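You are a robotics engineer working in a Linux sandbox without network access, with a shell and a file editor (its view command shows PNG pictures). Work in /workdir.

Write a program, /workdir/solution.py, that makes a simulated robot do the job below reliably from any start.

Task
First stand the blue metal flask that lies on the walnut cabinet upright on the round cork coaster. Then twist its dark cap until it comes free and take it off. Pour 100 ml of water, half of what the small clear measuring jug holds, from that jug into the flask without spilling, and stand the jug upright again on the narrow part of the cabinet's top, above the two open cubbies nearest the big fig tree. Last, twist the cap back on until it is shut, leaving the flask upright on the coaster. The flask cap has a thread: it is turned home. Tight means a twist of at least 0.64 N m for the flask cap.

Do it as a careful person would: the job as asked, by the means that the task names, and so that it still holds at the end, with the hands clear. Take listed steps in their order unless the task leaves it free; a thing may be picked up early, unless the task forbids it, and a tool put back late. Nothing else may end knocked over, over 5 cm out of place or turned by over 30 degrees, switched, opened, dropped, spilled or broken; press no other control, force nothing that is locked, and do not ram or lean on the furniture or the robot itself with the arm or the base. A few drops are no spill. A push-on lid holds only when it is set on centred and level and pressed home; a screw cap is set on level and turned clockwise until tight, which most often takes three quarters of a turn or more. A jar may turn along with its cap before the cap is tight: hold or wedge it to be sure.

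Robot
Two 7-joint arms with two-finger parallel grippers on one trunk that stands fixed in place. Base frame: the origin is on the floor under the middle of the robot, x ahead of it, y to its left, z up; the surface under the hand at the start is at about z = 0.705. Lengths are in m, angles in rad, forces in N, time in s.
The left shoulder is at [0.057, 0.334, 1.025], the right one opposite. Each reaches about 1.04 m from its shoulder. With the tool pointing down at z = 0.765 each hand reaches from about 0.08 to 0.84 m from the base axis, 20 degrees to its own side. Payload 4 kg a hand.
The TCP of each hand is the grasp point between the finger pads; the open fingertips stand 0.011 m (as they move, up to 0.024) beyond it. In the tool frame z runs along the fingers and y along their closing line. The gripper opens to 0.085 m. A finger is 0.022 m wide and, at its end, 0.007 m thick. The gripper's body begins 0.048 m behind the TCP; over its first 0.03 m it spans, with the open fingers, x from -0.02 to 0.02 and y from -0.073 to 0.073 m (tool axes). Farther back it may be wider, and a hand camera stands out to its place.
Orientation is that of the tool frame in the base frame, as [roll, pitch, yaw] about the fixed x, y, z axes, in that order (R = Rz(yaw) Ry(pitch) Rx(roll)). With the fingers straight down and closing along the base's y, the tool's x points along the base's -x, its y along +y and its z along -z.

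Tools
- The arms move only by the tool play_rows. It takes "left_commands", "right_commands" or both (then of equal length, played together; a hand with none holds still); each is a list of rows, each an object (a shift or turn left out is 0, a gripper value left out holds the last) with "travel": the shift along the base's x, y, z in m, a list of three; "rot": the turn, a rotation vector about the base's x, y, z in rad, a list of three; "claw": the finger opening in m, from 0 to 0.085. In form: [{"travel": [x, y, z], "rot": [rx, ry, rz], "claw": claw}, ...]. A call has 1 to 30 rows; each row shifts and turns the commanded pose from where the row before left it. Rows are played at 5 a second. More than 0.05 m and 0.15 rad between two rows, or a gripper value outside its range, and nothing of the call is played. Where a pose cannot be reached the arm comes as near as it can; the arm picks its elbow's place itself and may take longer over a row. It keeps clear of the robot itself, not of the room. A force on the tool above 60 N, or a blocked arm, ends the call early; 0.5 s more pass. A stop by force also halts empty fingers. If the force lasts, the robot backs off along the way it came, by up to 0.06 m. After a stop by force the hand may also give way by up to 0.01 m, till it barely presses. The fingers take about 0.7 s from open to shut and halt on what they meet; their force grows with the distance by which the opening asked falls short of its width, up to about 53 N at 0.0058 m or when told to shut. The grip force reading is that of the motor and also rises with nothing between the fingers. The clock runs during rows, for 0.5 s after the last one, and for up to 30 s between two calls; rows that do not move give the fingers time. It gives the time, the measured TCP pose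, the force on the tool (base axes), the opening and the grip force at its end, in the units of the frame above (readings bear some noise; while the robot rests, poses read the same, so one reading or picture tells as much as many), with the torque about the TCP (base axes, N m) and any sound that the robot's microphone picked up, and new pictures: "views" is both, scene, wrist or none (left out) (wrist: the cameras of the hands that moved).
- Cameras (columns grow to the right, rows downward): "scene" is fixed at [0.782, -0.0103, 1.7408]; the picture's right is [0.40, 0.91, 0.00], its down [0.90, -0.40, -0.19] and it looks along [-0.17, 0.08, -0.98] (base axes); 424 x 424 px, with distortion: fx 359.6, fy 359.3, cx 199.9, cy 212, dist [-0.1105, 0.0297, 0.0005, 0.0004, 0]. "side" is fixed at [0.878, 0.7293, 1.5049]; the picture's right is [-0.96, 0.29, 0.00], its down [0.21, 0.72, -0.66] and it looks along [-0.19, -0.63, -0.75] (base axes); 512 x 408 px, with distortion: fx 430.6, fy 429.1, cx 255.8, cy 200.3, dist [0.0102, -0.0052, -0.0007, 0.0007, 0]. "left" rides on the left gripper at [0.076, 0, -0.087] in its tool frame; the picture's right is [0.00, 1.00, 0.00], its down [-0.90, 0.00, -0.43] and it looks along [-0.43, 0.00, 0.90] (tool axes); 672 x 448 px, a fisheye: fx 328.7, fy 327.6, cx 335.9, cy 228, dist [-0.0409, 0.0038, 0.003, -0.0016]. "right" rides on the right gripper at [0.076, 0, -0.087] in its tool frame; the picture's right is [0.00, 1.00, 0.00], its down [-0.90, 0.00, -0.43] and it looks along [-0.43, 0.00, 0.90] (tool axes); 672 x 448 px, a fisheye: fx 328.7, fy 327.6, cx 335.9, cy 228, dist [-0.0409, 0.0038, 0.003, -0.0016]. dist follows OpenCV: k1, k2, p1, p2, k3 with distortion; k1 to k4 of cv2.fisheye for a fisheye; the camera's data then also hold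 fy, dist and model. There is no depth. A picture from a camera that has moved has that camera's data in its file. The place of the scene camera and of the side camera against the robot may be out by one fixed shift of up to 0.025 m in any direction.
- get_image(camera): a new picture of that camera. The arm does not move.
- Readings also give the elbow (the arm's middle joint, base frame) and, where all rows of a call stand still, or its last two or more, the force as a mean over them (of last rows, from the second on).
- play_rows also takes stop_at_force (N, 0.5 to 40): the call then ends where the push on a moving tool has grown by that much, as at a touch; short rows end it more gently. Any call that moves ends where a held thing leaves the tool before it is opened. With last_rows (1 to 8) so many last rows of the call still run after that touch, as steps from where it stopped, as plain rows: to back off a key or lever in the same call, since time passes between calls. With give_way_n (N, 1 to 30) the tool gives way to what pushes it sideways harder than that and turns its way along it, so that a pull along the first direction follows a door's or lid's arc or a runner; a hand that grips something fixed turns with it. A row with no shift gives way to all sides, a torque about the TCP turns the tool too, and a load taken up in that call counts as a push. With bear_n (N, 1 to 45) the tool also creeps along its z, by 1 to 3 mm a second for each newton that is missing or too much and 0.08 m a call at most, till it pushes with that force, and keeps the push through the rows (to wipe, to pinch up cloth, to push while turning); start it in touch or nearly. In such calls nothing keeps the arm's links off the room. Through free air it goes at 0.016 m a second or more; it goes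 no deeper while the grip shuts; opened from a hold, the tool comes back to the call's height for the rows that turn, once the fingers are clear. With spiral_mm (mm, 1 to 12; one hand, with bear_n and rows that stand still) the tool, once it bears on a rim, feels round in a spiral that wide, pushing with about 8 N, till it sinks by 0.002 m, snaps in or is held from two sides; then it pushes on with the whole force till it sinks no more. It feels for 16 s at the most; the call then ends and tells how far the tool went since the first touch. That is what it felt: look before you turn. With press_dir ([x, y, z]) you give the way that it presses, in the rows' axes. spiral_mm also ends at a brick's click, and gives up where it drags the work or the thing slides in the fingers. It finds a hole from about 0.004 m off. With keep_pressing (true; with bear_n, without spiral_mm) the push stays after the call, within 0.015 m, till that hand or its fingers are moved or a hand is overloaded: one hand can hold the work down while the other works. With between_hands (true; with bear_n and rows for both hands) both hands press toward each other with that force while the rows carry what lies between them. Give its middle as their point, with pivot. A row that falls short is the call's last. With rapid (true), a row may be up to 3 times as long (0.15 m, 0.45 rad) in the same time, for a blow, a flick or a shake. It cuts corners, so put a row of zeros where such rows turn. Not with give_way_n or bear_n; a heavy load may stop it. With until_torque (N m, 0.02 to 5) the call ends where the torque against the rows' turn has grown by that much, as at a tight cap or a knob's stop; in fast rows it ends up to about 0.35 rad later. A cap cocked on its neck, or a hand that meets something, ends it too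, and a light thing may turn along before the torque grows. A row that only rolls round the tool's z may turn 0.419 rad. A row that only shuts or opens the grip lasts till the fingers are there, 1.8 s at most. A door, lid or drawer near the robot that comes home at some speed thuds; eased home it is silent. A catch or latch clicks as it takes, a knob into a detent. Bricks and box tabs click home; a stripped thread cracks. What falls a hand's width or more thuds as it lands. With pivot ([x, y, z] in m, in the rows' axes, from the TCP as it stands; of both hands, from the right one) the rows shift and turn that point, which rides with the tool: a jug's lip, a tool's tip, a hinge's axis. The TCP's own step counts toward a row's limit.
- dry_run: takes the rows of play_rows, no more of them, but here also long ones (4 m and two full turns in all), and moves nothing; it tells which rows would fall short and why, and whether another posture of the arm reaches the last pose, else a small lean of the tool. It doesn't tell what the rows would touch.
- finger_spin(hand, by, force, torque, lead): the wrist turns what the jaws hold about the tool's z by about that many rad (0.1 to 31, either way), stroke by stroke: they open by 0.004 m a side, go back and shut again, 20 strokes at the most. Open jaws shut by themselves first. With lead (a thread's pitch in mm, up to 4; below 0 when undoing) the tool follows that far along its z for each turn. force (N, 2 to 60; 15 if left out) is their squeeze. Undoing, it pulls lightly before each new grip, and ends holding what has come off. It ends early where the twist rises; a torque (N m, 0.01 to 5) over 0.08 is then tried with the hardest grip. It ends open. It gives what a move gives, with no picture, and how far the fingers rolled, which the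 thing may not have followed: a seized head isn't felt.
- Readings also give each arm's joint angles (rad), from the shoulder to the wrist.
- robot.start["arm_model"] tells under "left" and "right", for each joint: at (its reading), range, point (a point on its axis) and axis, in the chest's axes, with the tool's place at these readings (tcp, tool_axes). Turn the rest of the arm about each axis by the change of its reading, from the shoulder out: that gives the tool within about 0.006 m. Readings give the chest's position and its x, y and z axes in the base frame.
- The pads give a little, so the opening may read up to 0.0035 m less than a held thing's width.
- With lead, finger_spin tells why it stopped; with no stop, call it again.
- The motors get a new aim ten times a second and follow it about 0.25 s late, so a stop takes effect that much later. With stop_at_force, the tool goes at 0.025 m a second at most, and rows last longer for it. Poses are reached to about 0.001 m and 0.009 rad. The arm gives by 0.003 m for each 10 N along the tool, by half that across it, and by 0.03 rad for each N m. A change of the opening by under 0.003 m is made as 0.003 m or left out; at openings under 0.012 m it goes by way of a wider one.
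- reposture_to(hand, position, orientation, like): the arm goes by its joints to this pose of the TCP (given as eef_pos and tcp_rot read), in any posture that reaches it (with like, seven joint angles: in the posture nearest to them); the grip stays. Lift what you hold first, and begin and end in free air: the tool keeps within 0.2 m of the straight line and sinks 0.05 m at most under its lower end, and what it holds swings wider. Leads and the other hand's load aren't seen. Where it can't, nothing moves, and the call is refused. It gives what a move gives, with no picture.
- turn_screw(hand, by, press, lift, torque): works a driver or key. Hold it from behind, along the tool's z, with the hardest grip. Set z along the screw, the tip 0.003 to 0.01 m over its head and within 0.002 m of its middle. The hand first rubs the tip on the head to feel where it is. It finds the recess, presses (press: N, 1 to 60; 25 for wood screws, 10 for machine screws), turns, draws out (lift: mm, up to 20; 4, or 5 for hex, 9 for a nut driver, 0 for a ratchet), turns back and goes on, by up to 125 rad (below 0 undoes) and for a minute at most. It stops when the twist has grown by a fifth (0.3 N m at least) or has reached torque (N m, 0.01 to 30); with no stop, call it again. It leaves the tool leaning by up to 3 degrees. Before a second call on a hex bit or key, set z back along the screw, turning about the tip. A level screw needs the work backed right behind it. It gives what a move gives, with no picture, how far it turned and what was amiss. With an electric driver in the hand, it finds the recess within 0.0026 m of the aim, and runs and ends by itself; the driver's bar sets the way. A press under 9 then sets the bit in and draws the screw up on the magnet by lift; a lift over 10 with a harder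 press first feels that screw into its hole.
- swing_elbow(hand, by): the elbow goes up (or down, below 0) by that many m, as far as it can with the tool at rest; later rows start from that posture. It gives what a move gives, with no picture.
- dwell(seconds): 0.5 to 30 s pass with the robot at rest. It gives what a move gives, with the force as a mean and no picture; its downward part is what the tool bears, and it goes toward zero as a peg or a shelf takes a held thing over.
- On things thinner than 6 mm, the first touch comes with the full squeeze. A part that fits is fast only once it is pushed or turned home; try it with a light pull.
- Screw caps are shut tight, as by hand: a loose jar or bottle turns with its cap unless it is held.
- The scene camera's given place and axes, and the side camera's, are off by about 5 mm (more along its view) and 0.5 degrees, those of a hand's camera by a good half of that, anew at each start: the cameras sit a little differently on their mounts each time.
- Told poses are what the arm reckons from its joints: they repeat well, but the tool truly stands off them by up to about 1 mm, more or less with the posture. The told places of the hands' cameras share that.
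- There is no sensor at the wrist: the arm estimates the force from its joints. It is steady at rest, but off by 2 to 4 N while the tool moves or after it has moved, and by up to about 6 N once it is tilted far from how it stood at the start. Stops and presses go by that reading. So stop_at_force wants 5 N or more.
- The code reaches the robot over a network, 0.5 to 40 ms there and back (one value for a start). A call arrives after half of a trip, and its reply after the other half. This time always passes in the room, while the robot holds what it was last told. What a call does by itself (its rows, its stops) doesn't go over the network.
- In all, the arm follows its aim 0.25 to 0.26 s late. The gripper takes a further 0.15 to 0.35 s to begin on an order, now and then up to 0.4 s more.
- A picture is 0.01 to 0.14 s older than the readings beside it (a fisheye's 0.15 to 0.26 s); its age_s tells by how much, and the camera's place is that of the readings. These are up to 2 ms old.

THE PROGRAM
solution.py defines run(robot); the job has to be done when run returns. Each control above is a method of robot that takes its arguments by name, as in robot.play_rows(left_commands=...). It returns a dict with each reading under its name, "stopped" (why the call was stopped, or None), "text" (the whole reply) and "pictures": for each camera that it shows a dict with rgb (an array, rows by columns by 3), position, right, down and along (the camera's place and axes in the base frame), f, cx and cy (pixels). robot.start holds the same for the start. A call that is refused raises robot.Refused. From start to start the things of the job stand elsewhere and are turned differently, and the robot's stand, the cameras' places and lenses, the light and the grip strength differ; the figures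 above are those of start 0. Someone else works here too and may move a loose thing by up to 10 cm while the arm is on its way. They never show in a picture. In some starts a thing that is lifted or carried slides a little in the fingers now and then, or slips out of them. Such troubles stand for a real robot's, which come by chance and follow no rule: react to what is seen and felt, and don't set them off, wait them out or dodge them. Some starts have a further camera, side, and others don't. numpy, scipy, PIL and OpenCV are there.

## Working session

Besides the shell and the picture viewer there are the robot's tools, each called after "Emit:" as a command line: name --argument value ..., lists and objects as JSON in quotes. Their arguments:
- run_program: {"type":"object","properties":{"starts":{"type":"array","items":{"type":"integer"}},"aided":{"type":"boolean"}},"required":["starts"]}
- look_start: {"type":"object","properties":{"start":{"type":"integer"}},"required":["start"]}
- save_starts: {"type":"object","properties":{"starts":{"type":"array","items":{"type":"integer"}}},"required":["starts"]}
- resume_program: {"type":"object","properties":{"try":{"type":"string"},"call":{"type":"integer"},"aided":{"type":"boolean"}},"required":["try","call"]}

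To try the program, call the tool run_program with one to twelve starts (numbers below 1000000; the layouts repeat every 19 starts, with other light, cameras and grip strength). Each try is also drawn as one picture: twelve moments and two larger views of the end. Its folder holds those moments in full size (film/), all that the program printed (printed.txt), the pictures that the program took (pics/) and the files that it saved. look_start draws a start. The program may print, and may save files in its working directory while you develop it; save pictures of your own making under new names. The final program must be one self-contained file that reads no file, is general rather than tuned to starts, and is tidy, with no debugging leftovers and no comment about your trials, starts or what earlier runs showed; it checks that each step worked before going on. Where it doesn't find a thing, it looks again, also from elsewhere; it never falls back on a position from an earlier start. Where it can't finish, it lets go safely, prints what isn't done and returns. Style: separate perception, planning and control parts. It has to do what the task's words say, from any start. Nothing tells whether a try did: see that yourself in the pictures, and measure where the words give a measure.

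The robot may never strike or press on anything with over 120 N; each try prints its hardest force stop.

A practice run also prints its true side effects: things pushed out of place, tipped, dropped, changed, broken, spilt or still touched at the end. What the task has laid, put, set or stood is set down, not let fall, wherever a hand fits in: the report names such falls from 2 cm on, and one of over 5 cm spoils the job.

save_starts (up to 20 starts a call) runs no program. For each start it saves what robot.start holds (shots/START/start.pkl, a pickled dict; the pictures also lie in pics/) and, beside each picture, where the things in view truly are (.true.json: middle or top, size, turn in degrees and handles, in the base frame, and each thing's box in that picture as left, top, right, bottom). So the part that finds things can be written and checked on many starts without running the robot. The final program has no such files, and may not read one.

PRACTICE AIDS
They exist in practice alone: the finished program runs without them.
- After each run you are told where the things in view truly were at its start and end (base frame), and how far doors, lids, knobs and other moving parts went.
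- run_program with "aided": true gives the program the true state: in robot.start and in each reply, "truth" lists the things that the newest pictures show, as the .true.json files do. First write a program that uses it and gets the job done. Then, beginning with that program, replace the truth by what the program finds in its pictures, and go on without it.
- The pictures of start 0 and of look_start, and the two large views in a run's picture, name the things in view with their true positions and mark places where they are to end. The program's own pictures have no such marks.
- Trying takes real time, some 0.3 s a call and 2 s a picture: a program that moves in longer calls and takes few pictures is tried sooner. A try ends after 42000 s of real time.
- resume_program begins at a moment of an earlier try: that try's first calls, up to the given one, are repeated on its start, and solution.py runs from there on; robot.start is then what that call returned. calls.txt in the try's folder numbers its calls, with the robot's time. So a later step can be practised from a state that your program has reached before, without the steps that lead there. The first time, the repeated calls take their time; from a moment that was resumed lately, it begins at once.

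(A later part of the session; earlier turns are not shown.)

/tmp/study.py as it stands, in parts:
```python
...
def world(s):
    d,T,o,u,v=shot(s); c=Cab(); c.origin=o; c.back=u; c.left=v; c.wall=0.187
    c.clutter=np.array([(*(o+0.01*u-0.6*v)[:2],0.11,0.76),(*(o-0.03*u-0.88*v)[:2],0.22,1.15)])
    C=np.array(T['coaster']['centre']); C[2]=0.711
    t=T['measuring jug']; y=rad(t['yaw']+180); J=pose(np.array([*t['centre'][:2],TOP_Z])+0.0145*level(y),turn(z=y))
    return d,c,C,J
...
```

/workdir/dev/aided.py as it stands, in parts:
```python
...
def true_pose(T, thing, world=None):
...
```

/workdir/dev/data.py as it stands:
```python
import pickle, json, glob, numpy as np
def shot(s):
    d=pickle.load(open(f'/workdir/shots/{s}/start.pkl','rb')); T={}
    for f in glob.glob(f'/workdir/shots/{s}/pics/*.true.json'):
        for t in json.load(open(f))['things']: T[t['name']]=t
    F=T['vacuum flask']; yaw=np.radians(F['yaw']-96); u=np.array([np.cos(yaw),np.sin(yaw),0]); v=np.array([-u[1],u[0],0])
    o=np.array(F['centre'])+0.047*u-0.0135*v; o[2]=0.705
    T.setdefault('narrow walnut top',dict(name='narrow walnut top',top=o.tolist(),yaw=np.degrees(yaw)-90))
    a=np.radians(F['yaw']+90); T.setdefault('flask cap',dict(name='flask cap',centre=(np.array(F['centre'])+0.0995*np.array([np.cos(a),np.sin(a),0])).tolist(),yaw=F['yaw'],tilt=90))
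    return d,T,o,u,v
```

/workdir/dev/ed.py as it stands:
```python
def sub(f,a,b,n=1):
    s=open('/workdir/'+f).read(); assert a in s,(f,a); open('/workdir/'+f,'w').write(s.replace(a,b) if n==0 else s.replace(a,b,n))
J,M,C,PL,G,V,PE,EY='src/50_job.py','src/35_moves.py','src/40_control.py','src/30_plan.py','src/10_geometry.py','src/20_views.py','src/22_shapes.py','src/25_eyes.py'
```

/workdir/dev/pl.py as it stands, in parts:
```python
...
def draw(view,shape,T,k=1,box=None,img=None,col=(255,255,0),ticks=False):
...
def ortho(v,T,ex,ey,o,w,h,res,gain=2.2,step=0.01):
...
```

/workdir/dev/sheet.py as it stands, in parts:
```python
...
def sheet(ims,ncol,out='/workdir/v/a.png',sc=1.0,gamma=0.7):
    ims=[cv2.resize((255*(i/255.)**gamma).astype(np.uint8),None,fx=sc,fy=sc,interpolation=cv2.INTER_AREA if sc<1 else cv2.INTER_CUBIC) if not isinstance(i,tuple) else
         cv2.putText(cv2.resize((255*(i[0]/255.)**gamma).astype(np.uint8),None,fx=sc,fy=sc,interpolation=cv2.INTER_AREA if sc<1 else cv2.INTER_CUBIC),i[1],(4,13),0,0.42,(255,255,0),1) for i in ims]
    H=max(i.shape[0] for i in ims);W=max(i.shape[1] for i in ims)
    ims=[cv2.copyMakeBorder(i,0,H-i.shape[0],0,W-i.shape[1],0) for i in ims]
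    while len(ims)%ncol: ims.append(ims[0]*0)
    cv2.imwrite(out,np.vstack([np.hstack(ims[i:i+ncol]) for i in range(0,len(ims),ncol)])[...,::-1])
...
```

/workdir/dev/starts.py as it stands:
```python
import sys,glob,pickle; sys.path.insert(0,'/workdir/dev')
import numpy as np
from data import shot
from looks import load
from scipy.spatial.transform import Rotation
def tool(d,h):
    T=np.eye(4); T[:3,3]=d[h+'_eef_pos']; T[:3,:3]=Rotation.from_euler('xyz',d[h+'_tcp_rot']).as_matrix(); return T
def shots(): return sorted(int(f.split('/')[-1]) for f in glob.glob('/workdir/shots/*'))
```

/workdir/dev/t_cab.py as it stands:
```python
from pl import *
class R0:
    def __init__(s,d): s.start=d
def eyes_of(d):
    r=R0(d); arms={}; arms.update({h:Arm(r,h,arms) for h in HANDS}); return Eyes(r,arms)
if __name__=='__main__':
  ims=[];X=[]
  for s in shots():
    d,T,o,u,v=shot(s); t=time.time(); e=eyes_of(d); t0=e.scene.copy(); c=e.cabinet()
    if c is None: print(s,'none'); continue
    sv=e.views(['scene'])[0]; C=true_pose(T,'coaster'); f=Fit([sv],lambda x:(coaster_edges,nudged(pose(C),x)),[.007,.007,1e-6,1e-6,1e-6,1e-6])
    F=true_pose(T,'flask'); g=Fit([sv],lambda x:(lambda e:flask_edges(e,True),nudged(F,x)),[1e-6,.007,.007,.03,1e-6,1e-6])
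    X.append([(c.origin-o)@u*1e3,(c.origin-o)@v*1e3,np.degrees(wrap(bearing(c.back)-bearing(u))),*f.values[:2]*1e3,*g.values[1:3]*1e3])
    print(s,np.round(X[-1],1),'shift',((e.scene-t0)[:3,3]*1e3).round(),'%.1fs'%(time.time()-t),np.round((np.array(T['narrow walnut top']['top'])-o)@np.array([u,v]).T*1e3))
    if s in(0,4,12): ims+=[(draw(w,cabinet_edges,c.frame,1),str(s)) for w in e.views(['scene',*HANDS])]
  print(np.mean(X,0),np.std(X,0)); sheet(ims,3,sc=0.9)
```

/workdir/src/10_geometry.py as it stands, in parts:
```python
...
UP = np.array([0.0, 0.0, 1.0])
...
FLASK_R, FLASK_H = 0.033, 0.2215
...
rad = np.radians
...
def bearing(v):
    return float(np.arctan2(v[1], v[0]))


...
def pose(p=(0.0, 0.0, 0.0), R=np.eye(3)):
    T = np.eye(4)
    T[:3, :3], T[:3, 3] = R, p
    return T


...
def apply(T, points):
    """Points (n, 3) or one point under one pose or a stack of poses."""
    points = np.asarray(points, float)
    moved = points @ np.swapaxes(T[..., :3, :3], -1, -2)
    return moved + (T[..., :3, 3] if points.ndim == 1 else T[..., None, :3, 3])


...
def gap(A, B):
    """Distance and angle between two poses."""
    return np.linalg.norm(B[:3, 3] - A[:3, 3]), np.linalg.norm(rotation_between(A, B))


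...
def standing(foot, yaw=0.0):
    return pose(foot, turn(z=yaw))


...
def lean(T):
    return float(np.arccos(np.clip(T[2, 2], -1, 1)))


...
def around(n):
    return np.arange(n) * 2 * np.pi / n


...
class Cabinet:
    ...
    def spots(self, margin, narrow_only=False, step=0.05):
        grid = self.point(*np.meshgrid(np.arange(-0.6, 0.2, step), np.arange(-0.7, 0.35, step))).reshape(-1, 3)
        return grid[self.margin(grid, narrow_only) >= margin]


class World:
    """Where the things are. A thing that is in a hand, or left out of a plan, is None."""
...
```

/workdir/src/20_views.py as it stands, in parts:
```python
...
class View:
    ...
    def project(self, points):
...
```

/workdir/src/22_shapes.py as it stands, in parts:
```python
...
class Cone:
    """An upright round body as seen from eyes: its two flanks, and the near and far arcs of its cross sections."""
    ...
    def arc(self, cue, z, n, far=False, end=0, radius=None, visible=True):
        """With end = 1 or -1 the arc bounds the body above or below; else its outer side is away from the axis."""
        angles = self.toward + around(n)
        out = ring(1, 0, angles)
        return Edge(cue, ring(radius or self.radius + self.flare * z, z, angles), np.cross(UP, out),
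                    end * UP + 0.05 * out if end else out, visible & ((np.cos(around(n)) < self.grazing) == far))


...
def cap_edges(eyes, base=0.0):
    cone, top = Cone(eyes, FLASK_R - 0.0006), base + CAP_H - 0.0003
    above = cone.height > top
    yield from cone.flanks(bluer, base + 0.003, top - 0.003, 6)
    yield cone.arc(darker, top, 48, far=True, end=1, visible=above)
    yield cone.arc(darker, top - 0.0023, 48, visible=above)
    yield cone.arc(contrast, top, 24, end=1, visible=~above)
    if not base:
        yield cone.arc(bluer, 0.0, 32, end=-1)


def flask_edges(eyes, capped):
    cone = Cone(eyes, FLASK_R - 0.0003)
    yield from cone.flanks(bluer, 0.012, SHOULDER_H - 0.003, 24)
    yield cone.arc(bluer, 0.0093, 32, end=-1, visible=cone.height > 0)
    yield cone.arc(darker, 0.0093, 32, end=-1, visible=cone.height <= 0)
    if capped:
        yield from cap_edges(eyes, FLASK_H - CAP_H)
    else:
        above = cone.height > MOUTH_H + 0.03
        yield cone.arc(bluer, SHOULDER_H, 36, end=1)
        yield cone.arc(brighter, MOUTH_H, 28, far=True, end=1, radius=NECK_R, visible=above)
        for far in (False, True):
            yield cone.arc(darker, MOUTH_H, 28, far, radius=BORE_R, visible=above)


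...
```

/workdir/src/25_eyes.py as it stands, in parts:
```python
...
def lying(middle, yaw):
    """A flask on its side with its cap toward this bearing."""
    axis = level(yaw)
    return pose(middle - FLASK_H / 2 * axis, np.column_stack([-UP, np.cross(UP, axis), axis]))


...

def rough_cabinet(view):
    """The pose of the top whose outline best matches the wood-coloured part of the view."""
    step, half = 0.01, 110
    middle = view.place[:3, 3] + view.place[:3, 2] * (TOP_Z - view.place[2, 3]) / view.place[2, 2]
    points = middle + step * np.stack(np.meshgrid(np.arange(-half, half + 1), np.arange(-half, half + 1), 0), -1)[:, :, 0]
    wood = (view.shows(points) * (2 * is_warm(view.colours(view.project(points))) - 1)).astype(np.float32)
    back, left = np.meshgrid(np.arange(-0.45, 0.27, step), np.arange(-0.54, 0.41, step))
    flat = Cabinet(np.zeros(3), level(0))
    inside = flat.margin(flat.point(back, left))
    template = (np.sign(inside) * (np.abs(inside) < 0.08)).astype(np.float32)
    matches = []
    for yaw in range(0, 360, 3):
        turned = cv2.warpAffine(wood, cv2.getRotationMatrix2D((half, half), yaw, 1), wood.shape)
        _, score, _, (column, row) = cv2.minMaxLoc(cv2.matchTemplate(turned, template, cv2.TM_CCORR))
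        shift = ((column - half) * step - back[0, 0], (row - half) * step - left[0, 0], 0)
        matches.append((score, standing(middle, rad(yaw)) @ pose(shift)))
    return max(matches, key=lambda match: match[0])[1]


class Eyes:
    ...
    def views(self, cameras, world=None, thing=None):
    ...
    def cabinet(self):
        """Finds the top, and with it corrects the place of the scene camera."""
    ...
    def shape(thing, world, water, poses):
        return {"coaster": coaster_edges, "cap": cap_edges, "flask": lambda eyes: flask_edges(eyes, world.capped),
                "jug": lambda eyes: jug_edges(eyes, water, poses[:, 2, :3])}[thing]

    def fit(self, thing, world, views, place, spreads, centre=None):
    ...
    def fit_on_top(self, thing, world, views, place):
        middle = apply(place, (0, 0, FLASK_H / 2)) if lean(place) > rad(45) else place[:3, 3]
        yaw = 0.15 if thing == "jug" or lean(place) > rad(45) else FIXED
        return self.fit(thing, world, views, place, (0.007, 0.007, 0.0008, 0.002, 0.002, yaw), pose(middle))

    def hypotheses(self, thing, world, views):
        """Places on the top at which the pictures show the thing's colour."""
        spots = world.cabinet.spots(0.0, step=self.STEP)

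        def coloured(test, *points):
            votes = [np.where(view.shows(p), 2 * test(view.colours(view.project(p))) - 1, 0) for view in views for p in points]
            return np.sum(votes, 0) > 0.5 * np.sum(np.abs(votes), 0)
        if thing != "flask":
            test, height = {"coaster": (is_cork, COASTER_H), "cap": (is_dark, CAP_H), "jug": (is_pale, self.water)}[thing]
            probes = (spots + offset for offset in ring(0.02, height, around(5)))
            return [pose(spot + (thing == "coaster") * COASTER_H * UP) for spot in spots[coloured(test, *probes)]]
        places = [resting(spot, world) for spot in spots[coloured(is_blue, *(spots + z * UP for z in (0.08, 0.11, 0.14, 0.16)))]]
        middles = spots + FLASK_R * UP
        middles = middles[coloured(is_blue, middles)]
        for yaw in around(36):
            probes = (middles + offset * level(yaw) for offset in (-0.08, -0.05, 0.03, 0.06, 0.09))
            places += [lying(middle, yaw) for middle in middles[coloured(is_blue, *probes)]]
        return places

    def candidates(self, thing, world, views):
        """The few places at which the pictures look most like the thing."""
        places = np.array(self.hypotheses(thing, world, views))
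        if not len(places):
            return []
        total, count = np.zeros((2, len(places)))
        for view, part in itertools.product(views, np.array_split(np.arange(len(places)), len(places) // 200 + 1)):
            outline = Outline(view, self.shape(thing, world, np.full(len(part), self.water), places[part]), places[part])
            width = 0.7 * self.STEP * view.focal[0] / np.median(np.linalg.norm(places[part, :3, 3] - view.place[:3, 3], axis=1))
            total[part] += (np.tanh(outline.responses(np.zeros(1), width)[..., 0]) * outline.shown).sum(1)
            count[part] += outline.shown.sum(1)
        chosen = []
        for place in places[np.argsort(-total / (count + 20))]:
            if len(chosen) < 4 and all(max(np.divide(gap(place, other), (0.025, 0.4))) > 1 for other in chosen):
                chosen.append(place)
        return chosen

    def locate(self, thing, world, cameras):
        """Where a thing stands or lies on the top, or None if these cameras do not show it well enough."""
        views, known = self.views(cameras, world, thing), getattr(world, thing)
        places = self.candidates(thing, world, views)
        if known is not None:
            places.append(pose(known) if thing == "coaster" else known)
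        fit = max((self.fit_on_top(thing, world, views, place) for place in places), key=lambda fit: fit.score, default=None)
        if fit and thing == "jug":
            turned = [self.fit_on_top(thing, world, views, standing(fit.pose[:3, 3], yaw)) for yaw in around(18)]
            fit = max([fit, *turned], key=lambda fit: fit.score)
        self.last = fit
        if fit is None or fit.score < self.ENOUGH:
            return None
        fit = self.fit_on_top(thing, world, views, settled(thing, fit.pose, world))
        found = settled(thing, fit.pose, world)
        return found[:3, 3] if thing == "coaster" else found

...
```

```bash
cd /workdir && cat dev/mock.py dev/mocks.sh
```

```text
"""kinematic stand-in for the robot, to try the job's logic offline"""
import sys,io,contextlib,time,traceback; sys.path.insert(0,'/workdir/dev')
from data import shot
for f in ('src/00_head','src/10_geometry','src/30_plan','src/35_moves','src/40_control','src/50_job','dev/aided'): exec(compile(open(f'/workdir/{f}.py').read(),f'/workdir/{f}.py','exec'))
class Refused(Exception): pass
class Mock:
    Refused=Refused
    def __init__(s,k,rnd=None):
        d,T,o,u,v=shot(k); s.T=T; s.ch={h:Chain(d,h) for h in HANDS}; s.t=0
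        s.q={h:np.array(d[h+'_joint angles']) for h in HANDS}; s.aim={h:s.fk(h) for h in HANDS}; s.op={h:0.085 for h in HANDS}; s.held={h:None for h in HANDS}
        s.P={'flask':true_pose(T,'flask'),'jug':true_pose(T,'jug')}; s.C=true_pose(T,'coaster'); s.screw=0.0
        if rnd is not None:
            cab=Cabinet(o,u)
            while True:
                C=cab.point(rnd.uniform(-0.137,0.11),rnd.uniform(-0.3,-0.1)); J=cab.point(rnd.uniform(-0.12,0.12),rnd.uniform(-0.34,-0.18)); y=rnd.uniform(-np.pi,np.pi)
                H=J-0.1*level(y)
                if np.linalg.norm(C-J)>0.14 and np.linalg.norm(C-H)>0.075 and (H-o)@u<0.18 and (J+0.071*level(y)-o)@u<0.19: break
            s.C=C+COASTER_H*UP; s.P['jug']=standing(J,y)
        s.P['cap']=cap_seat(s.P['flask']); s.start=dict(d,**s.reply()); s.start['pictures']={c:None for c in d['pictures']}
    def fk(s,h): return s.ch[h].forward(s.q[h][None])[0][0]
    def reply(s,stopped=None):
        r=dict(stopped=stopped,time_s=s.t,pictures={})
        for h in HANDS:
            T=s.fk(h); r.update({h+'_eef_pos':T[:3,3].round(4).tolist(),h+'_tcp_rot':Rotation.from_matrix(T[:3,:3]).as_euler('xyz').tolist(),h+'_joint angles':s.q[h].tolist(),h+'_opening':s.op[h],h+'_moment':[0,0,0],
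               h+'_force':[0,0,-8 if s.held[h] and s.held[h][0]=='cap' and s.screw<rad(500) and (T@s.held[h][1])[2,3]-s.P['cap'][2,3]>0.004 else 0]})
        F,J=s.P['flask'],s.P['jug']; jc=apply(J,(-0.0145,0,0.0725))
        r['truth']=[dict(name='vacuum flask',centre=apply(F,(0,0,0.1015)).round(4).tolist(),yaw=np.degrees(bearing(F[:3,2]))-90,tilt=np.degrees(lean(F))),dict(name='flask cap',centre=apply(s.P['cap'],(0,0,0.02)).round(4).tolist(),yaw=0,tilt=0),
            dict(name='coaster',centre=s.C.tolist(),yaw=0,tilt=0),dict(name='measuring jug',centre=jc.round(4).tolist(),yaw=np.degrees(bearing(-J[:3,0])),tilt=np.degrees(lean(J)),foot_top_z=[J[2,3],0]),s.T['narrow walnut top']]
        return r
    def carry(s,h):
        if s.held[h]:
            n,G=s.held[h]; new=s.fk(h)@G
            if n=='cap' and np.linalg.norm(new[:3,3]-cap_seat(s.P['flask'])[:3,3])<0.012:
                d=wrap(bearing(new[:3,0])-bearing(s.P['cap'][:3,0])); s.screw=min(s.screw+d,rad(520))
                if s.screw<rad(500): new=pose(cap_seat(s.P['flask'])[:3,3]+LEAD*s.screw*UP,new[:3,:3])
            if n=='flask' and s.screw<rad(500): s.P['cap']=new@inverse(s.P['flask'])@s.P['cap']
            s.P[n]=new
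    def play_rows(s,left_commands=None,right_commands=None,until_torque=None,**kw):
        h='left' if left_commands else 'right'; rows=left_commands or right_commands; assert len(rows)<=30
        for r in rows:
            tr,ro=np.array(r.get('travel',[0,0,0.])),np.array(r.get('rot',[0,0,0.])); assert np.linalg.norm(tr)<=0.05 and np.linalg.norm(ro)<=0.15,r
            s.aim[h]=pose(s.aim[h][:3,3]+tr,turn(*ro)@s.aim[h][:3,:3]); s.q[h]=s.ch[h].solve(s.q[h][None],s.aim[h],4)[0][0]; s.t+=0.2; s.carry(h)
            if until_torque and s.screw<0: s.aim[h]=s.fk(h); return s.reply('torque')
            if 'claw' in r:
                s.t+=1; s.op[h]=r['claw']; T=s.fk(h); p=T[:3,3]
                if r['claw']>0: s.held[h]=None; continue
                c,f,j=(apply(inverse(s.P[n]),p) for n in ('cap','flask','jug'))
                n,w=('cap',0.065) if np.hypot(*c[:2])<0.02 and 0<c[2]<0.04 else ('flask',0.065) if np.hypot(*f[:2])<0.02 and 0<f[2]<0.18 else ('jug',0.0072) if abs(np.hypot(*j[:2])-0.057)<0.008 else ('jug',0.01 if abs(T[:3,1]@s.P['jug'][:3,0])>0.7 else 0.021) if abs(j[0]+0.095)<0.012 and abs(j[1])<0.012 else (None,0)
                s.op[h]=w; s.held[h]=n and (n,inverse(T)@s.P[n])
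        s.t+=0.5; return s.reply()
    def reposture_to(s,hand,position,orientation,like):
        T=pose(position,Rotation.from_euler('xyz',orientation).as_matrix()); q,miss,_=s.ch[hand].solve(np.array([like]),T,6); assert miss[0]<2e-3
        s.q[hand]=q[0]; s.aim[hand]=T; s.t+=4; s.carry(hand); return s.reply()
    def dwell(s,seconds): s.t+=seconds; return s.reply()
    def get_image(s,camera): return s.reply()
if __name__=='__main__':
    for a in sys.argv[1:]:
        if a=='-v': continue
        k=int(a); m=Mock(k%19,np.random.default_rng(k) if k>=19 else None); out=io.StringIO(); t0=time.time()
        with contextlib.redirect_stdout(out):
            try: run(m)
            except Exception: print(traceback.format_exc())
        L=out.getvalue().splitlines()
        if '-v' in sys.argv: print('\n'.join(l[:170] for l in L))
        print(k,'sim %.0f real %.0f repo %d'%(m.t,time.time()-t0,sum(' repo ' in l for l in L)),[l for l in L if not l.startswith(('  #','pull','stroke','set on','real','turned','  look'))],flush=True)
#!/bin/bash
# mocks.sh from to
export OMP_NUM_THREADS=1 OPENBLAS_NUM_THREADS=1; cd /workdir
python3 dev/mock.py $(seq $1 2 $2) > /tmp/s1.txt 2>&1 &
python3 dev/mock.py $(seq $(($1+1)) 2 $2) > /tmp/s2.txt 2>&1; wait
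cat /tmp/s1.txt /tmp/s2.txt | sort -n | cut -c1-${3:-330}
```

```bash
cd /workdir/dev && cat > t_end.py <<'E'
from t_cab import *
ims=[]
for s in (0,1,2,3,5,7,9,12):
    d,T,o,u,v=shot(s); e=eyes_of(d); W=World(e.cabinet()); F=true_pose(T,'flask')
    for cam in ('scene','left'):
        vw=e.views([cam])[0]
        ims.append((ortho(vw,F,(0,0,1),(0,1,0),(-0.025,0,0),(-0.04,0.26),(-0.05,0.05),0.0008,gain=1.6,step=1),'%d %s'%(s,cam)))
sheet(ims,4)
E
OMP_NUM_THREADS=1 python3 t_end.py
```

```text
(no output)
```

View /workdir/v/a.png

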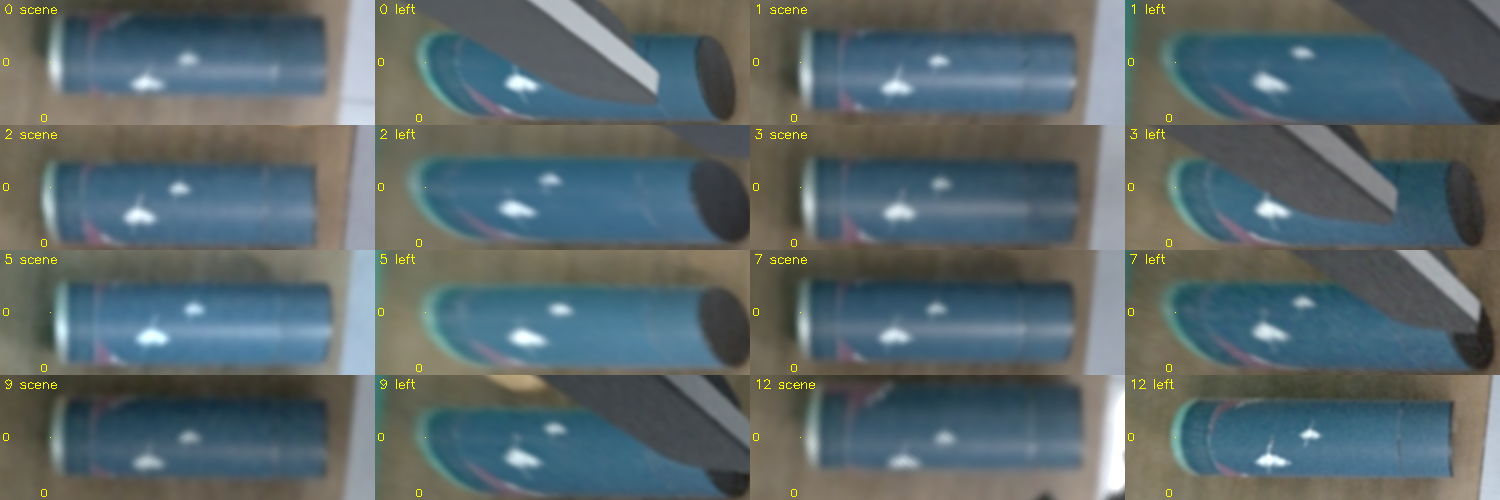

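```bash
cd /workdir/dev && python3 - <<'E'
from ed import *
sub(PE,'''def flask_edges(eyes, capped):
    cone = Cone(eyes, FLASK_R - 0.0003)
''','''def flask_edges(eyes, capped, on_side):
    """On its side it shows the bright ring round its foot, which tells its ends apart."""
    cone = Cone(eyes, FLASK_R - 0.0003)
    if on_side:
        yield cone.arc(brighter, 0.0, 48, end=-1, radius=FLASK_R - 0.002)
''')
sub(EY,'''        return {"coaster": coaster_edges, "cap": cap_edges, "flask": lambda eyes: flask_edges(eyes, world.capped),
''','''        return {"coaster": coaster_edges, "cap": cap_edges,
                "flask": lambda eyes: flask_edges(eyes, world.capped, poses[:, 2, 2].min() < 0.7),
''')
sub(EY,'''        if fit and thing == "jug":
            turned = [self.fit_on_top(thing, world, views, standing(fit.pose[:3, 3], yaw)) for yaw in around(18)]
            fit = max([fit, *turned], key=lambda fit: fit.score)
''','''        if fit:
            fit = max([fit, *(self.fit_on_top(thing, world, views, place) for place in rivals(thing, fit.pose))],
                      key=lambda fit: fit.score)
''')
sub(EY,'''def rough_cabinet(view):''','''def rivals(thing, place):
    """Poses in which a thing shows nearly the same outline."""
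    if thing == "jug":
        return [standing(place[:3, 3], yaw) for yaw in around(18)]
    return [lying(apply(place, (FLASK_H / 2 + 0.009) * UP), bearing(-place[:3, 2]))] if lean(place) > rad(45) else []


def rough_cabinet(view):''')
E
cat > t_flip.py <<'E'
from t_cab import *
for s in shots():
    d,T,o,u,v=shot(s); e=eyes_of(d); W=World(e.cabinet()); F=true_pose(T,'flask'); out=''
    for cams in (['scene'],['scene','left','right']):
        vs=e.views(cams); a=e.fit_on_top('flask',W,vs,F); b=e.fit_on_top('flask',W,vs,rivals('flask',a.pose)[0])
        out+=' | %.2f n%d  %.2f n%d  diff %.2f'%(a.score,a.count,b.score,b.count,a.score-b.score)
    print(s,out)
E
OMP_NUM_THREADS=1 python3 t_flip.py
```

```text
0  | 0.75 n109  0.57 n109  diff 0.18 | 0.75 n321  0.53 n275  diff 0.23
1  | 0.77 n109  0.59 n109  diff 0.18 | 0.67 n242  0.60 n186  diff 0.07
2  | 0.64 n146  0.58 n109  diff 0.06 | 0.45 n302  0.44 n218  diff 0.00
3  | 0.78 n109  0.61 n109  diff 0.17 | 0.74 n322  0.55 n275  diff 0.19
4  | 0.79 n109  0.61 n109  diff 0.18 | 0.58 n286  0.43 n242  diff 0.15
5  | 0.76 n109  0.59 n109  diff 0.18 | 0.66 n324  0.50 n275  diff 0.16
6  | 0.77 n109  0.60 n109  diff 0.17 | 0.65 n245  0.65 n191  diff -0.00
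7  | 0.78 n109  0.59 n109  diff 0.18 | 0.71 n301  0.56 n252  diff 0.15
8  | 0.78 n109  0.60 n109  diff 0.18 | 0.75 n336  0.54 n289  diff 0.21
9  | 0.75 n109  0.57 n109  diff 0.18 | 0.74 n273  0.56 n232  diff 0.17
10  | 0.76 n109  0.58 n109  diff 0.17 | 0.76 n305  0.53 n262  diff 0.24
11  | 0.75 n109  0.58 n109  diff 0.17 | 0.73 n334  0.54 n286  diff 0.19
12  | 0.80 n109  0.61 n109  diff 0.18 | 0.63 n374  0.53 n309  diff 0.10
13  | 0.72 n109  0.56 n109  diff 0.17 | 0.72 n307  0.49 n252  diff 0.22
14  | 0.78 n109  0.59 n109  diff 0.19 | 0.75 n324  0.54 n274  diff 0.21
15  | 0.72 n146  0.58 n109  diff 0.14 | 0.56 n320  0.51 n242  diff 0.05
16  | 0.76 n109  0.58 n109  diff 0.18 | 0.61 n307  0.40 n256  diff 0.21
17  | 0.78 n109  0.60 n109  diff 0.18 | 0.50 n347  0.32 n296  diff 0.18
18  | 0.74 n109  0.56 n109  diff 0.18 | 0.62 n289  0.47 n243  diff 0.15
19  | 0.72 n109  0.56 n109  diff 0.16 | 0.62 n316  0.46 n266  diff 0.16
20  | 0.76 n109  0.59 n109  diff 0.17 | 0.73 n291  0.55 n230  diff 0.19
21  | 0.74 n146  0.58 n109  diff 0.16 | 0.73 n359  0.56 n271  diff 0.18
22  | 0.71 n109  0.56 n109  diff 0.15 | 0.65 n291  0.46 n280  diff 0.18
23  | 0.77 n109  0.59 n109  diff 0.17 | 0.72 n289  0.58 n245  diff 0.14
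24  | 0.75 n109  0.57 n109  diff 0.18 | 0.62 n341  0.47 n292  diff 0.15
25  | 0.75 n109  0.57 n109  diff 0.18 | 0.73 n285  0.53 n231  diff 0.19
26  | 0.76 n109  0.60 n109  diff 0.16 | 0.74 n298  0.54 n246  diff 0.21
27  | 0.66 n146  0.58 n109  diff 0.08 | 0.55 n389  0.43 n302  diff 0.12
28  | 0.75 n109  0.57 n109  diff 0.18 | 0.72 n293  0.52 n246  diff 0.20
29  | 0.75 n109  0.56 n109  diff 0.18 | 0.66 n324  0.47 n275  diff 0.19
30  | 0.78 n109  0.61 n109  diff 0.18 | 0.75 n299  0.54 n249  diff 0.21
31  | 0.75 n109  0.58 n109  diff 0.17 | 0.70 n377  0.51 n309  diff 0.19
32  | 0.70 n109  0.54 n109  diff 0.17 | 0.72 n311  0.51 n267  diff 0.21
33  | 0.76 n109  0.58 n109  diff 0.18 | 0.64 n272  0.48 n229  diff 0.15
34  | 0.78 n109  0.60 n109  diff 0.18 | 0.72 n303  0.54 n258  diff 0.18
35  | 0.70 n109  0.49 n146  diff 0.22 | 0.69 n298  0.50 n283  diff 0.18
36  | 0.76 n109  0.61 n109  diff 0.15 | 0.75 n346  0.53 n295  diff 0.22
37  | 0.75 n109  0.58 n109  diff 0.17 | 0.74 n300  0.56 n248  diff 0.18
38  | 0.74 n109  0.57 n109  diff 0.17 | 0.67 n345  0.46 n294  diff 0.21
39  | 0.75 n109  0.58 n109  diff 0.17 | 0.70 n262  0.56 n207  diff 0.14
```

```bash
cd /workdir/dev && python3 - <<'E'
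from ed import *
sub(PE,"    above = cone.height > top\n","    above = cone.height > top + 0.08 * cone.away\n")
E
cat > t_j5.py <<'E'
from t_cab import *
ims=[]
for s in map(int,sys.argv[1:]):
    d,T,o,u,v=shot(s); e=eyes_of(d); W=World(e.cabinet()); Jg=true_pose(T,'jug'); vs=e.views(['scene'])
    H=np.array(e.hypotheses('jug',W,vs)); C=e.candidates('jug',W,vs)
    f=e.fit_on_top('jug',W,vs,Jg)
    print(s,len(H),'nearest hyp',np.linalg.norm((H[:,:3,3]-Jg[:3,3]),axis=1).min(),'cands',[round(gap(c,Jg)[0],3) for c in C],'true fit %.2f'%f.score, [round(e.fit_on_top('jug',W,vs,c).score,2) for c in C])
    im=draw(vs[0],e.shape('jug',W,np.array([0.03]),f.pose[None]),f.pose,k=2)
    for h in H: cv2.circle(im,tuple(int(x) for x in vs[0].project(h[:3,3]+0.03*UP)*2),0,(0,255,0),-1)
    ims.append((im,str(s)))
sheet(ims[:2],2)
E
OMP_NUM_THREADS=1 python3 t_j5.py 5 $(seq 0 4) $(seq 6 39)
```

```text
5 3853 nearest hyp 0.0044837152913850455 cands [np.float64(0.335), np.float64(0.425), np.float64(0.268), np.float64(0.313)] true fit 0.45 [np.float64(0.33), np.float64(0.26), np.float64(0.22), np.float64(0.3)]
0 1689 nearest hyp 0.0019173786083994551 cands [np.float64(0.002), np.float64(0.459), np.float64(0.035), np.float64(0.261)] true fit 0.73 [np.float64(0.73), np.float64(0.41), np.float64(0.24), np.float64(0.28)]
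1 2142 nearest hyp 0.0049433607574875214 cands [np.float64(0.39), np.float64(0.011), np.float64(0.287), np.float64(0.41)] true fit 0.51 [np.float64(0.33), np.float64(0.38), np.float64(0.32), np.float64(0.33)]
2 1324 nearest hyp 0.005427813134026482 cands [np.float64(0.015), np.float64(0.023), np.float64(0.632), np.float64(0.048)] true fit 0.69 [np.float64(0.49), np.float64(0.47), np.float64(0.28), np.float64(0.23)]
3 1499 nearest hyp 0.005816030744647044 cands [np.float64(0.007), np.float64(0.036), np.float64(0.513), np.float64(0.028)] true fit 0.71 [np.float64(0.71), np.float64(0.71), np.float64(0.28), np.float64(0.48)]
4 3090 nearest hyp 0.003304427304925386 cands [np.float64(0.003), np.float64(0.707), np.float64(0.678), np.float64(0.648)] true fit 0.77 [np.float64(0.77), np.float64(0.36), np.float64(0.4), np.float64(0.35)]
6 1129 nearest hyp 0.0048952653359370935 cands [np.float64(0.01), np.float64(0.019), np.float64(0.039), np.float64(0.507)] true fit 0.72 [np.float64(0.6), np.float64(0.59), np.float64(0.27), np.float64(0.22)]
7 1814 nearest hyp 0.003286591424636287 cands [np.float64(0.003), np.float64(0.032), np.float64(0.419), np.float64(0.091)] true fit 0.69 [np.float64(0.46), np.float64(0.3), np.float64(0.33), np.float64(0.27)]
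8 1420 nearest hyp 0.0008462479611247034 cands [np.float64(0.001), np.float64(0.051), np.float64(0.031), np.float64(0.687)] true fit 0.71 [np.float64(0.48), np.float64(0.28), np.float64(0.25), np.float64(0.3)]
9 1184 nearest hyp 0.0022974030073317315 cands [np.float64(0.002), np.float64(0.032), np.float64(0.589), np.float64(0.589)] true fit 0.72 [np.float64(0.61), np.float64(0.57), np.float64(0.24), np.float64(0.31)]
10 3212 nearest hyp 0.0025036991874298614 cands [np.float64(0.008), np.float64(0.267), np.float64(0.245), np.float64(0.22)] true fit 0.70 [np.float64(0.54), np.float64(0.34), np.float64(0.29), np.float64(0.29)]
11 3089 nearest hyp 0.004381115728934251 cands [np.float64(0.006), np.float64(0.311), np.float64(0.57), np.float64(0.483)] true fit 0.75 [np.float64(0.75), np.float64(0.32), np.float64(0.24), np.float64(0.27)]
12 703 nearest hyp 0.005178890185796421 cands [np.float64(0.01), np.float64(0.256), np.float64(0.184), np.float64(0.076)] true fit 0.56 [np.float64(0.46), np.float64(0.33), np.float64(0.3), np.float64(0.27)]
13 2563 nearest hyp 0.005584601442837352 cands [np.float64(0.006), np.float64(0.58), np.float64(0.334), np.float64(0.325)] true fit 0.70 [np.float64(0.54), np.float64(0.32), np.float64(0.27), np.float64(0.28)]
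14 1999 nearest hyp 0.004657552816177847 cands [np.float64(0.006), np.float64(0.534), np.float64(0.036), np.float64(0.075)] true fit 0.68 [np.float64(0.52), np.float64(0.29), np.float64(0.26), np.float64(0.25)]
15 1512 nearest hyp 0.004709727444665614 cands [np.float64(0.01), np.float64(0.258), np.float64(0.634), np.float64(0.023)] true fit 0.60 [np.float64(0.44), np.float64(0.3), np.float64(0.26), np.float64(0.44)]
16 2160 nearest hyp 0.0019071515213910251 cands [np.float64(0.008), np.float64(0.36), np.float64(0.368), np.float64(0.369)] true fit 0.62 [np.float64(0.51), np.float64(0.27), np.float64(0.31), np.float64(0.34)]
17 1538 nearest hyp 0.0032103059530131195 cands [np.float64(0.003), np.float64(0.029), np.float64(0.449), np.float64(0.641)] true fit 0.71 [np.float64(0.71), np.float64(0.7), np.float64(0.28), np.float64(0.27)]
18 1773 nearest hyp 0.0028053261174025004 cands [np.float64(0.008), np.float64(0.373), np.float64(0.27), np.float64(0.034)] true fit 0.79 [np.float64(0.62), np.float64(0.24), np.float64(0.25), np.float64(0.21)]
19 2588 nearest hyp 0.003944991853720651 cands [np.float64(0.013), np.float64(0.393), np.float64(0.245), np.float64(0.398)] true fit 0.74 [np.float64(0.74), np.float64(0.24), np.float64(0.32), np.float64(0.23)]
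20 1333 nearest hyp 0.0052078563438508925 cands [np.float64(0.005), np.float64(0.485), np.float64(0.031), np.float64(0.434)] true fit 0.65 [np.float64(0.55), np.float64(0.21), np.float64(0.5), np.float64(0.25)]
21 654 nearest hyp 0.0048722343635120065 cands [np.float64(0.007), np.float64(0.028), np.float64(0.114), np.float64(0.059)] true fit 0.67 [np.float64(0.47), np.float64(0.36), np.float64(0.28), np.float64(0.32)]
22 763 nearest hyp 0.005044825529827742 cands [np.float64(0.009), np.float64(0.029), np.float64(0.704), np.float64(0.503)] true fit 0.73 [np.float64(0.65), np.float64(0.65), np.float64(0.26), np.float64(0.2)]
23 1945 nearest hyp 0.004833082827806068 cands [np.float64(0.005), np.float64(0.027), np.float64(0.646), np.float64(0.606)] true fit 0.76 [np.float64(0.76), np.float64(0.76), np.float64(0.3), np.float64(0.29)]
24 928 nearest hyp 0.005048968900792388 cands [np.float64(0.005), np.float64(0.042), np.float64(0.395), np.float64(0.397)] true fit 0.67 [np.float64(0.47), np.float64(0.28), np.float64(0.27), np.float64(0.21)]
25 1249 nearest hyp 0.006046521826213696 cands [np.float64(0.008), np.float64(0.029), np.float64(0.025), np.float64(0.652)] true fit 0.82 [np.float64(0.59), np.float64(0.58), np.float64(0.59), np.float64(0.22)]
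26 2127 nearest hyp 0.0004751504306992622 cands [np.float64(0.637), np.float64(0.643), np.float64(0.61), np.float64(0.01)] true fit 0.69 [np.float64(0.43), np.float64(0.42), np.float64(0.33), np.float64(0.49)]
27 313 nearest hyp 0.0028861051392217473 cands [np.float64(0.007), np.float64(0.032), np.float64(0.55), np.float64(0.494)] true fit 0.63 [np.float64(0.52), np.float64(0.51), np.float64(0.24), np.float64(0.23)]
28 521 nearest hyp 0.0029154281843647677 cands [np.float64(0.003), np.float64(0.582), np.float64(0.033), np.float64(0.032)] true fit 0.73 [np.float64(0.6), np.float64(0.24), np.float64(0.59), np.float64(0.57)]
29 1088 nearest hyp 0.0033332330805467924 cands [np.float64(0.009), np.float64(0.029), np.float64(0.058), np.float64(0.076)] true fit 0.75 [np.float64(0.57), np.float64(0.26), np.float64(0.25), np.float64(0.22)]
30 1753 nearest hyp 0.002603507667534004 cands [np.float64(0.008), np.float64(0.062), np.float64(0.391), np.float64(0.585)] true fit 0.69 [np.float64(0.69), np.float64(0.3), np.float64(0.31), np.float64(0.29)]
31 2436 nearest hyp 0.003931015371329291 cands [np.float64(0.007), np.float64(0.395), np.float64(0.461), np.float64(0.032)] true fit 0.63 [np.float64(0.48), np.float64(0.26), np.float64(0.26), np.float64(0.28)]
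32 780 nearest hyp 0.003970942132868662 cands [np.float64(0.008), np.float64(0.514), np.float64(0.032), np.float64(0.035)] true fit 0.71 [np.float64(0.56), np.float64(0.21), np.float64(0.26), np.float64(0.56)]
33 1673 nearest hyp 0.0018470559805476997 cands [np.float64(0.008), np.float64(0.596), np.float64(0.618), np.float64(0.579)] true fit 0.72 [np.float64(0.57), np.float64(0.33), np.float64(0.38), np.float64(0.25)]
34 2297 nearest hyp 0.004733854350309923 cands [np.float64(0.01), np.float64(0.617), np.float64(0.26), np.float64(0.027)] true fit 0.61 [np.float64(0.44), np.float64(0.27), np.float64(0.31), np.float64(0.36)]
35 1925 nearest hyp 0.0059180914102133836 cands [np.float64(0.006), np.float64(0.605), np.float64(0.424), np.float64(0.37)] true fit 0.66 [np.float64(0.58), np.float64(0.32), np.float64(0.28), np.float64(0.27)]
36 692 nearest hyp 0.0013536712691092818 cands [np.float64(0.001), np.float64(0.399), np.float64(0.03), np.float64(0.301)] true fit 0.81 [np.float64(0.81), np.float64(0.22), np.float64(0.39), np.float64(0.32)]
37 1487 nearest hyp 0.0007205801907532235 cands [np.float64(0.01), np.float64(0.462), np.float64(0.032), np.float64(0.42)] true fit 0.66 [np.float64(0.51), np.float64(0.41), np.float64(0.32), np.float64(0.25)]
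38 2803 nearest hyp 0.0022625838315673383 cands [np.float64(0.012), np.float64(0.267), np.float64(0.437), np.float64(0.379)] true fit 0.68 [np.float64(0.68), np.float64(0.29), np.float64(0.3), np.float64(0.33)]
39 1769 nearest hyp 0.004143786044151701 cands [np.float64(0.004), np.float64(0.567), np.float64(0.499), np.float64(0.38)] true fit 0.66 [np.float64(0.49), np.float64(0.23), np.float64(0.2), np.float64(0.3)]
```

View /workdir/v/a.png

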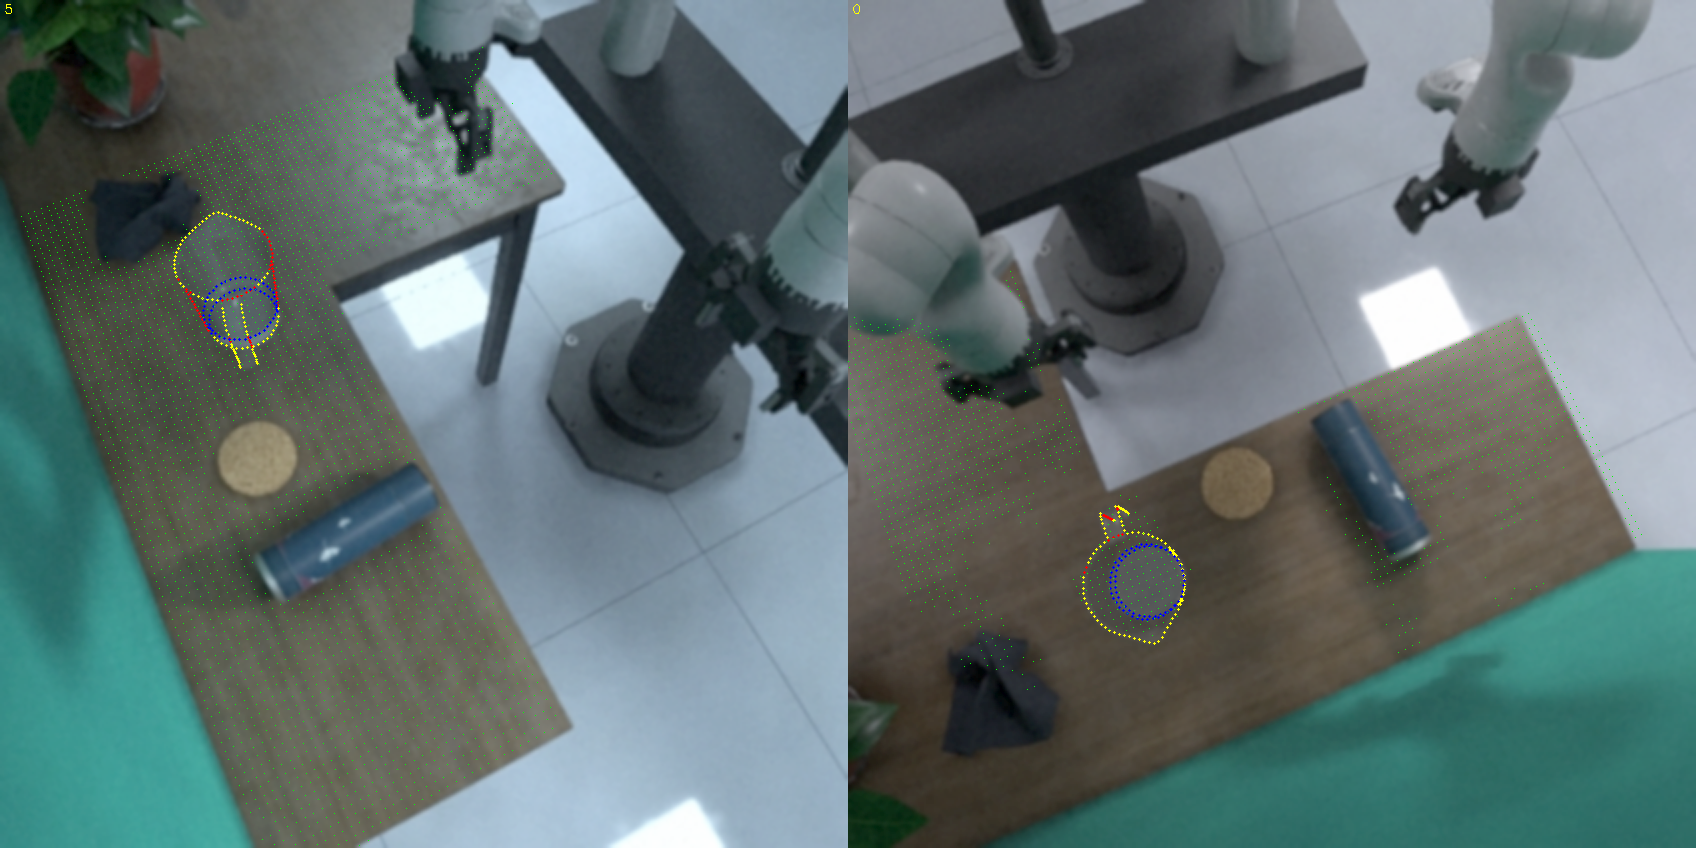

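```bash
cd /workdir/dev && cat > t_j6.py <<'E'
from t_cab import *
import pl
G=pl.__dict__
def variant(k):
    def hazier(inside, outside):
        weakest = (rgb.min(-1, keepdims=True) for rgb in (inside, outside))
        r=np.maximum(G['rise'](*weakest)[..., 0], 0) / 0.12
        return r if k==0 else r/(1+(r/k)**6)
    G['hazier']=hazier
E_={}
for s in shots():
    d,T,o,u,v=shot(s); e=eyes_of(d); W=World(e.cabinet()); E_[s]=(e,W,true_pose(T,'jug'),e.views(['scene']))
for k in map(float,sys.argv[1:]):
    variant(k); X=[]
    for s,(e,W,Jg,vs) in E_.items():
        C=e.candidates('jug',W,vs); f=e.fit_on_top('jug',W,vs,Jg)
        rank=[i for i,c in enumerate(C) if gap(c,Jg)[0]<0.02]
        fs=[e.fit_on_top('jug',W,vs,c).score for c in C if gap(c,Jg)[0]>0.06]
        X.append((s,rank[0] if rank else 9,f.score,max(fs,default=0)))
    X=np.array(X); print(k,'ranks',{int(a):int(b) for a,b in X[:,:2] if b},'true min',np.sort(X[:,2])[:4],'false max',np.sort(X[:,3])[-4:],'margin',np.sort(X[:,2]-X[:,3])[:4],flush=True)
E
python3 - <<'E'
from ed import *
sub(EY,"spots = world.cabinet.spots(0.0, step=self.STEP)","spots = world.cabinet.spots(0.03, step=self.STEP)")
sub(EY,"if len(chosen) < 4 and","if len(chosen) < 6 and")
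E
export OMP_NUM_THREADS=1; (python3 t_j6.py 0 2 & python3 t_j6.py 3 5; wait)
```

```text
0.0 ranks {1: 1, 5: 3, 26: 2} true min [0.4507 0.506  0.56   0.6041] false max [0.3461 0.348  0.3554 0.4101] margin [0.1237 0.1804 0.23   0.2476]
3.0 ranks {} true min [0.4288 0.4639 0.5647 0.6097] false max [0.367  0.392  0.4044 0.4248] margin [0.09   0.1396 0.2292 0.247 ]
2.0 ranks {1: 1, 8: 1, 26: 1, 37: 1} true min [0.3829 0.4377 0.5149 0.541 ] false max [0.3446 0.3489 0.3636 0.3766] margin [0.1057 0.1163 0.2186 0.2226]
5.0 ranks {5: 3, 26: 1} true min [0.4413 0.5008 0.5597 0.6144] false max [0.3624 0.3637 0.3742 0.4169] margin [0.0788 0.1689 0.2291 0.2402]
```

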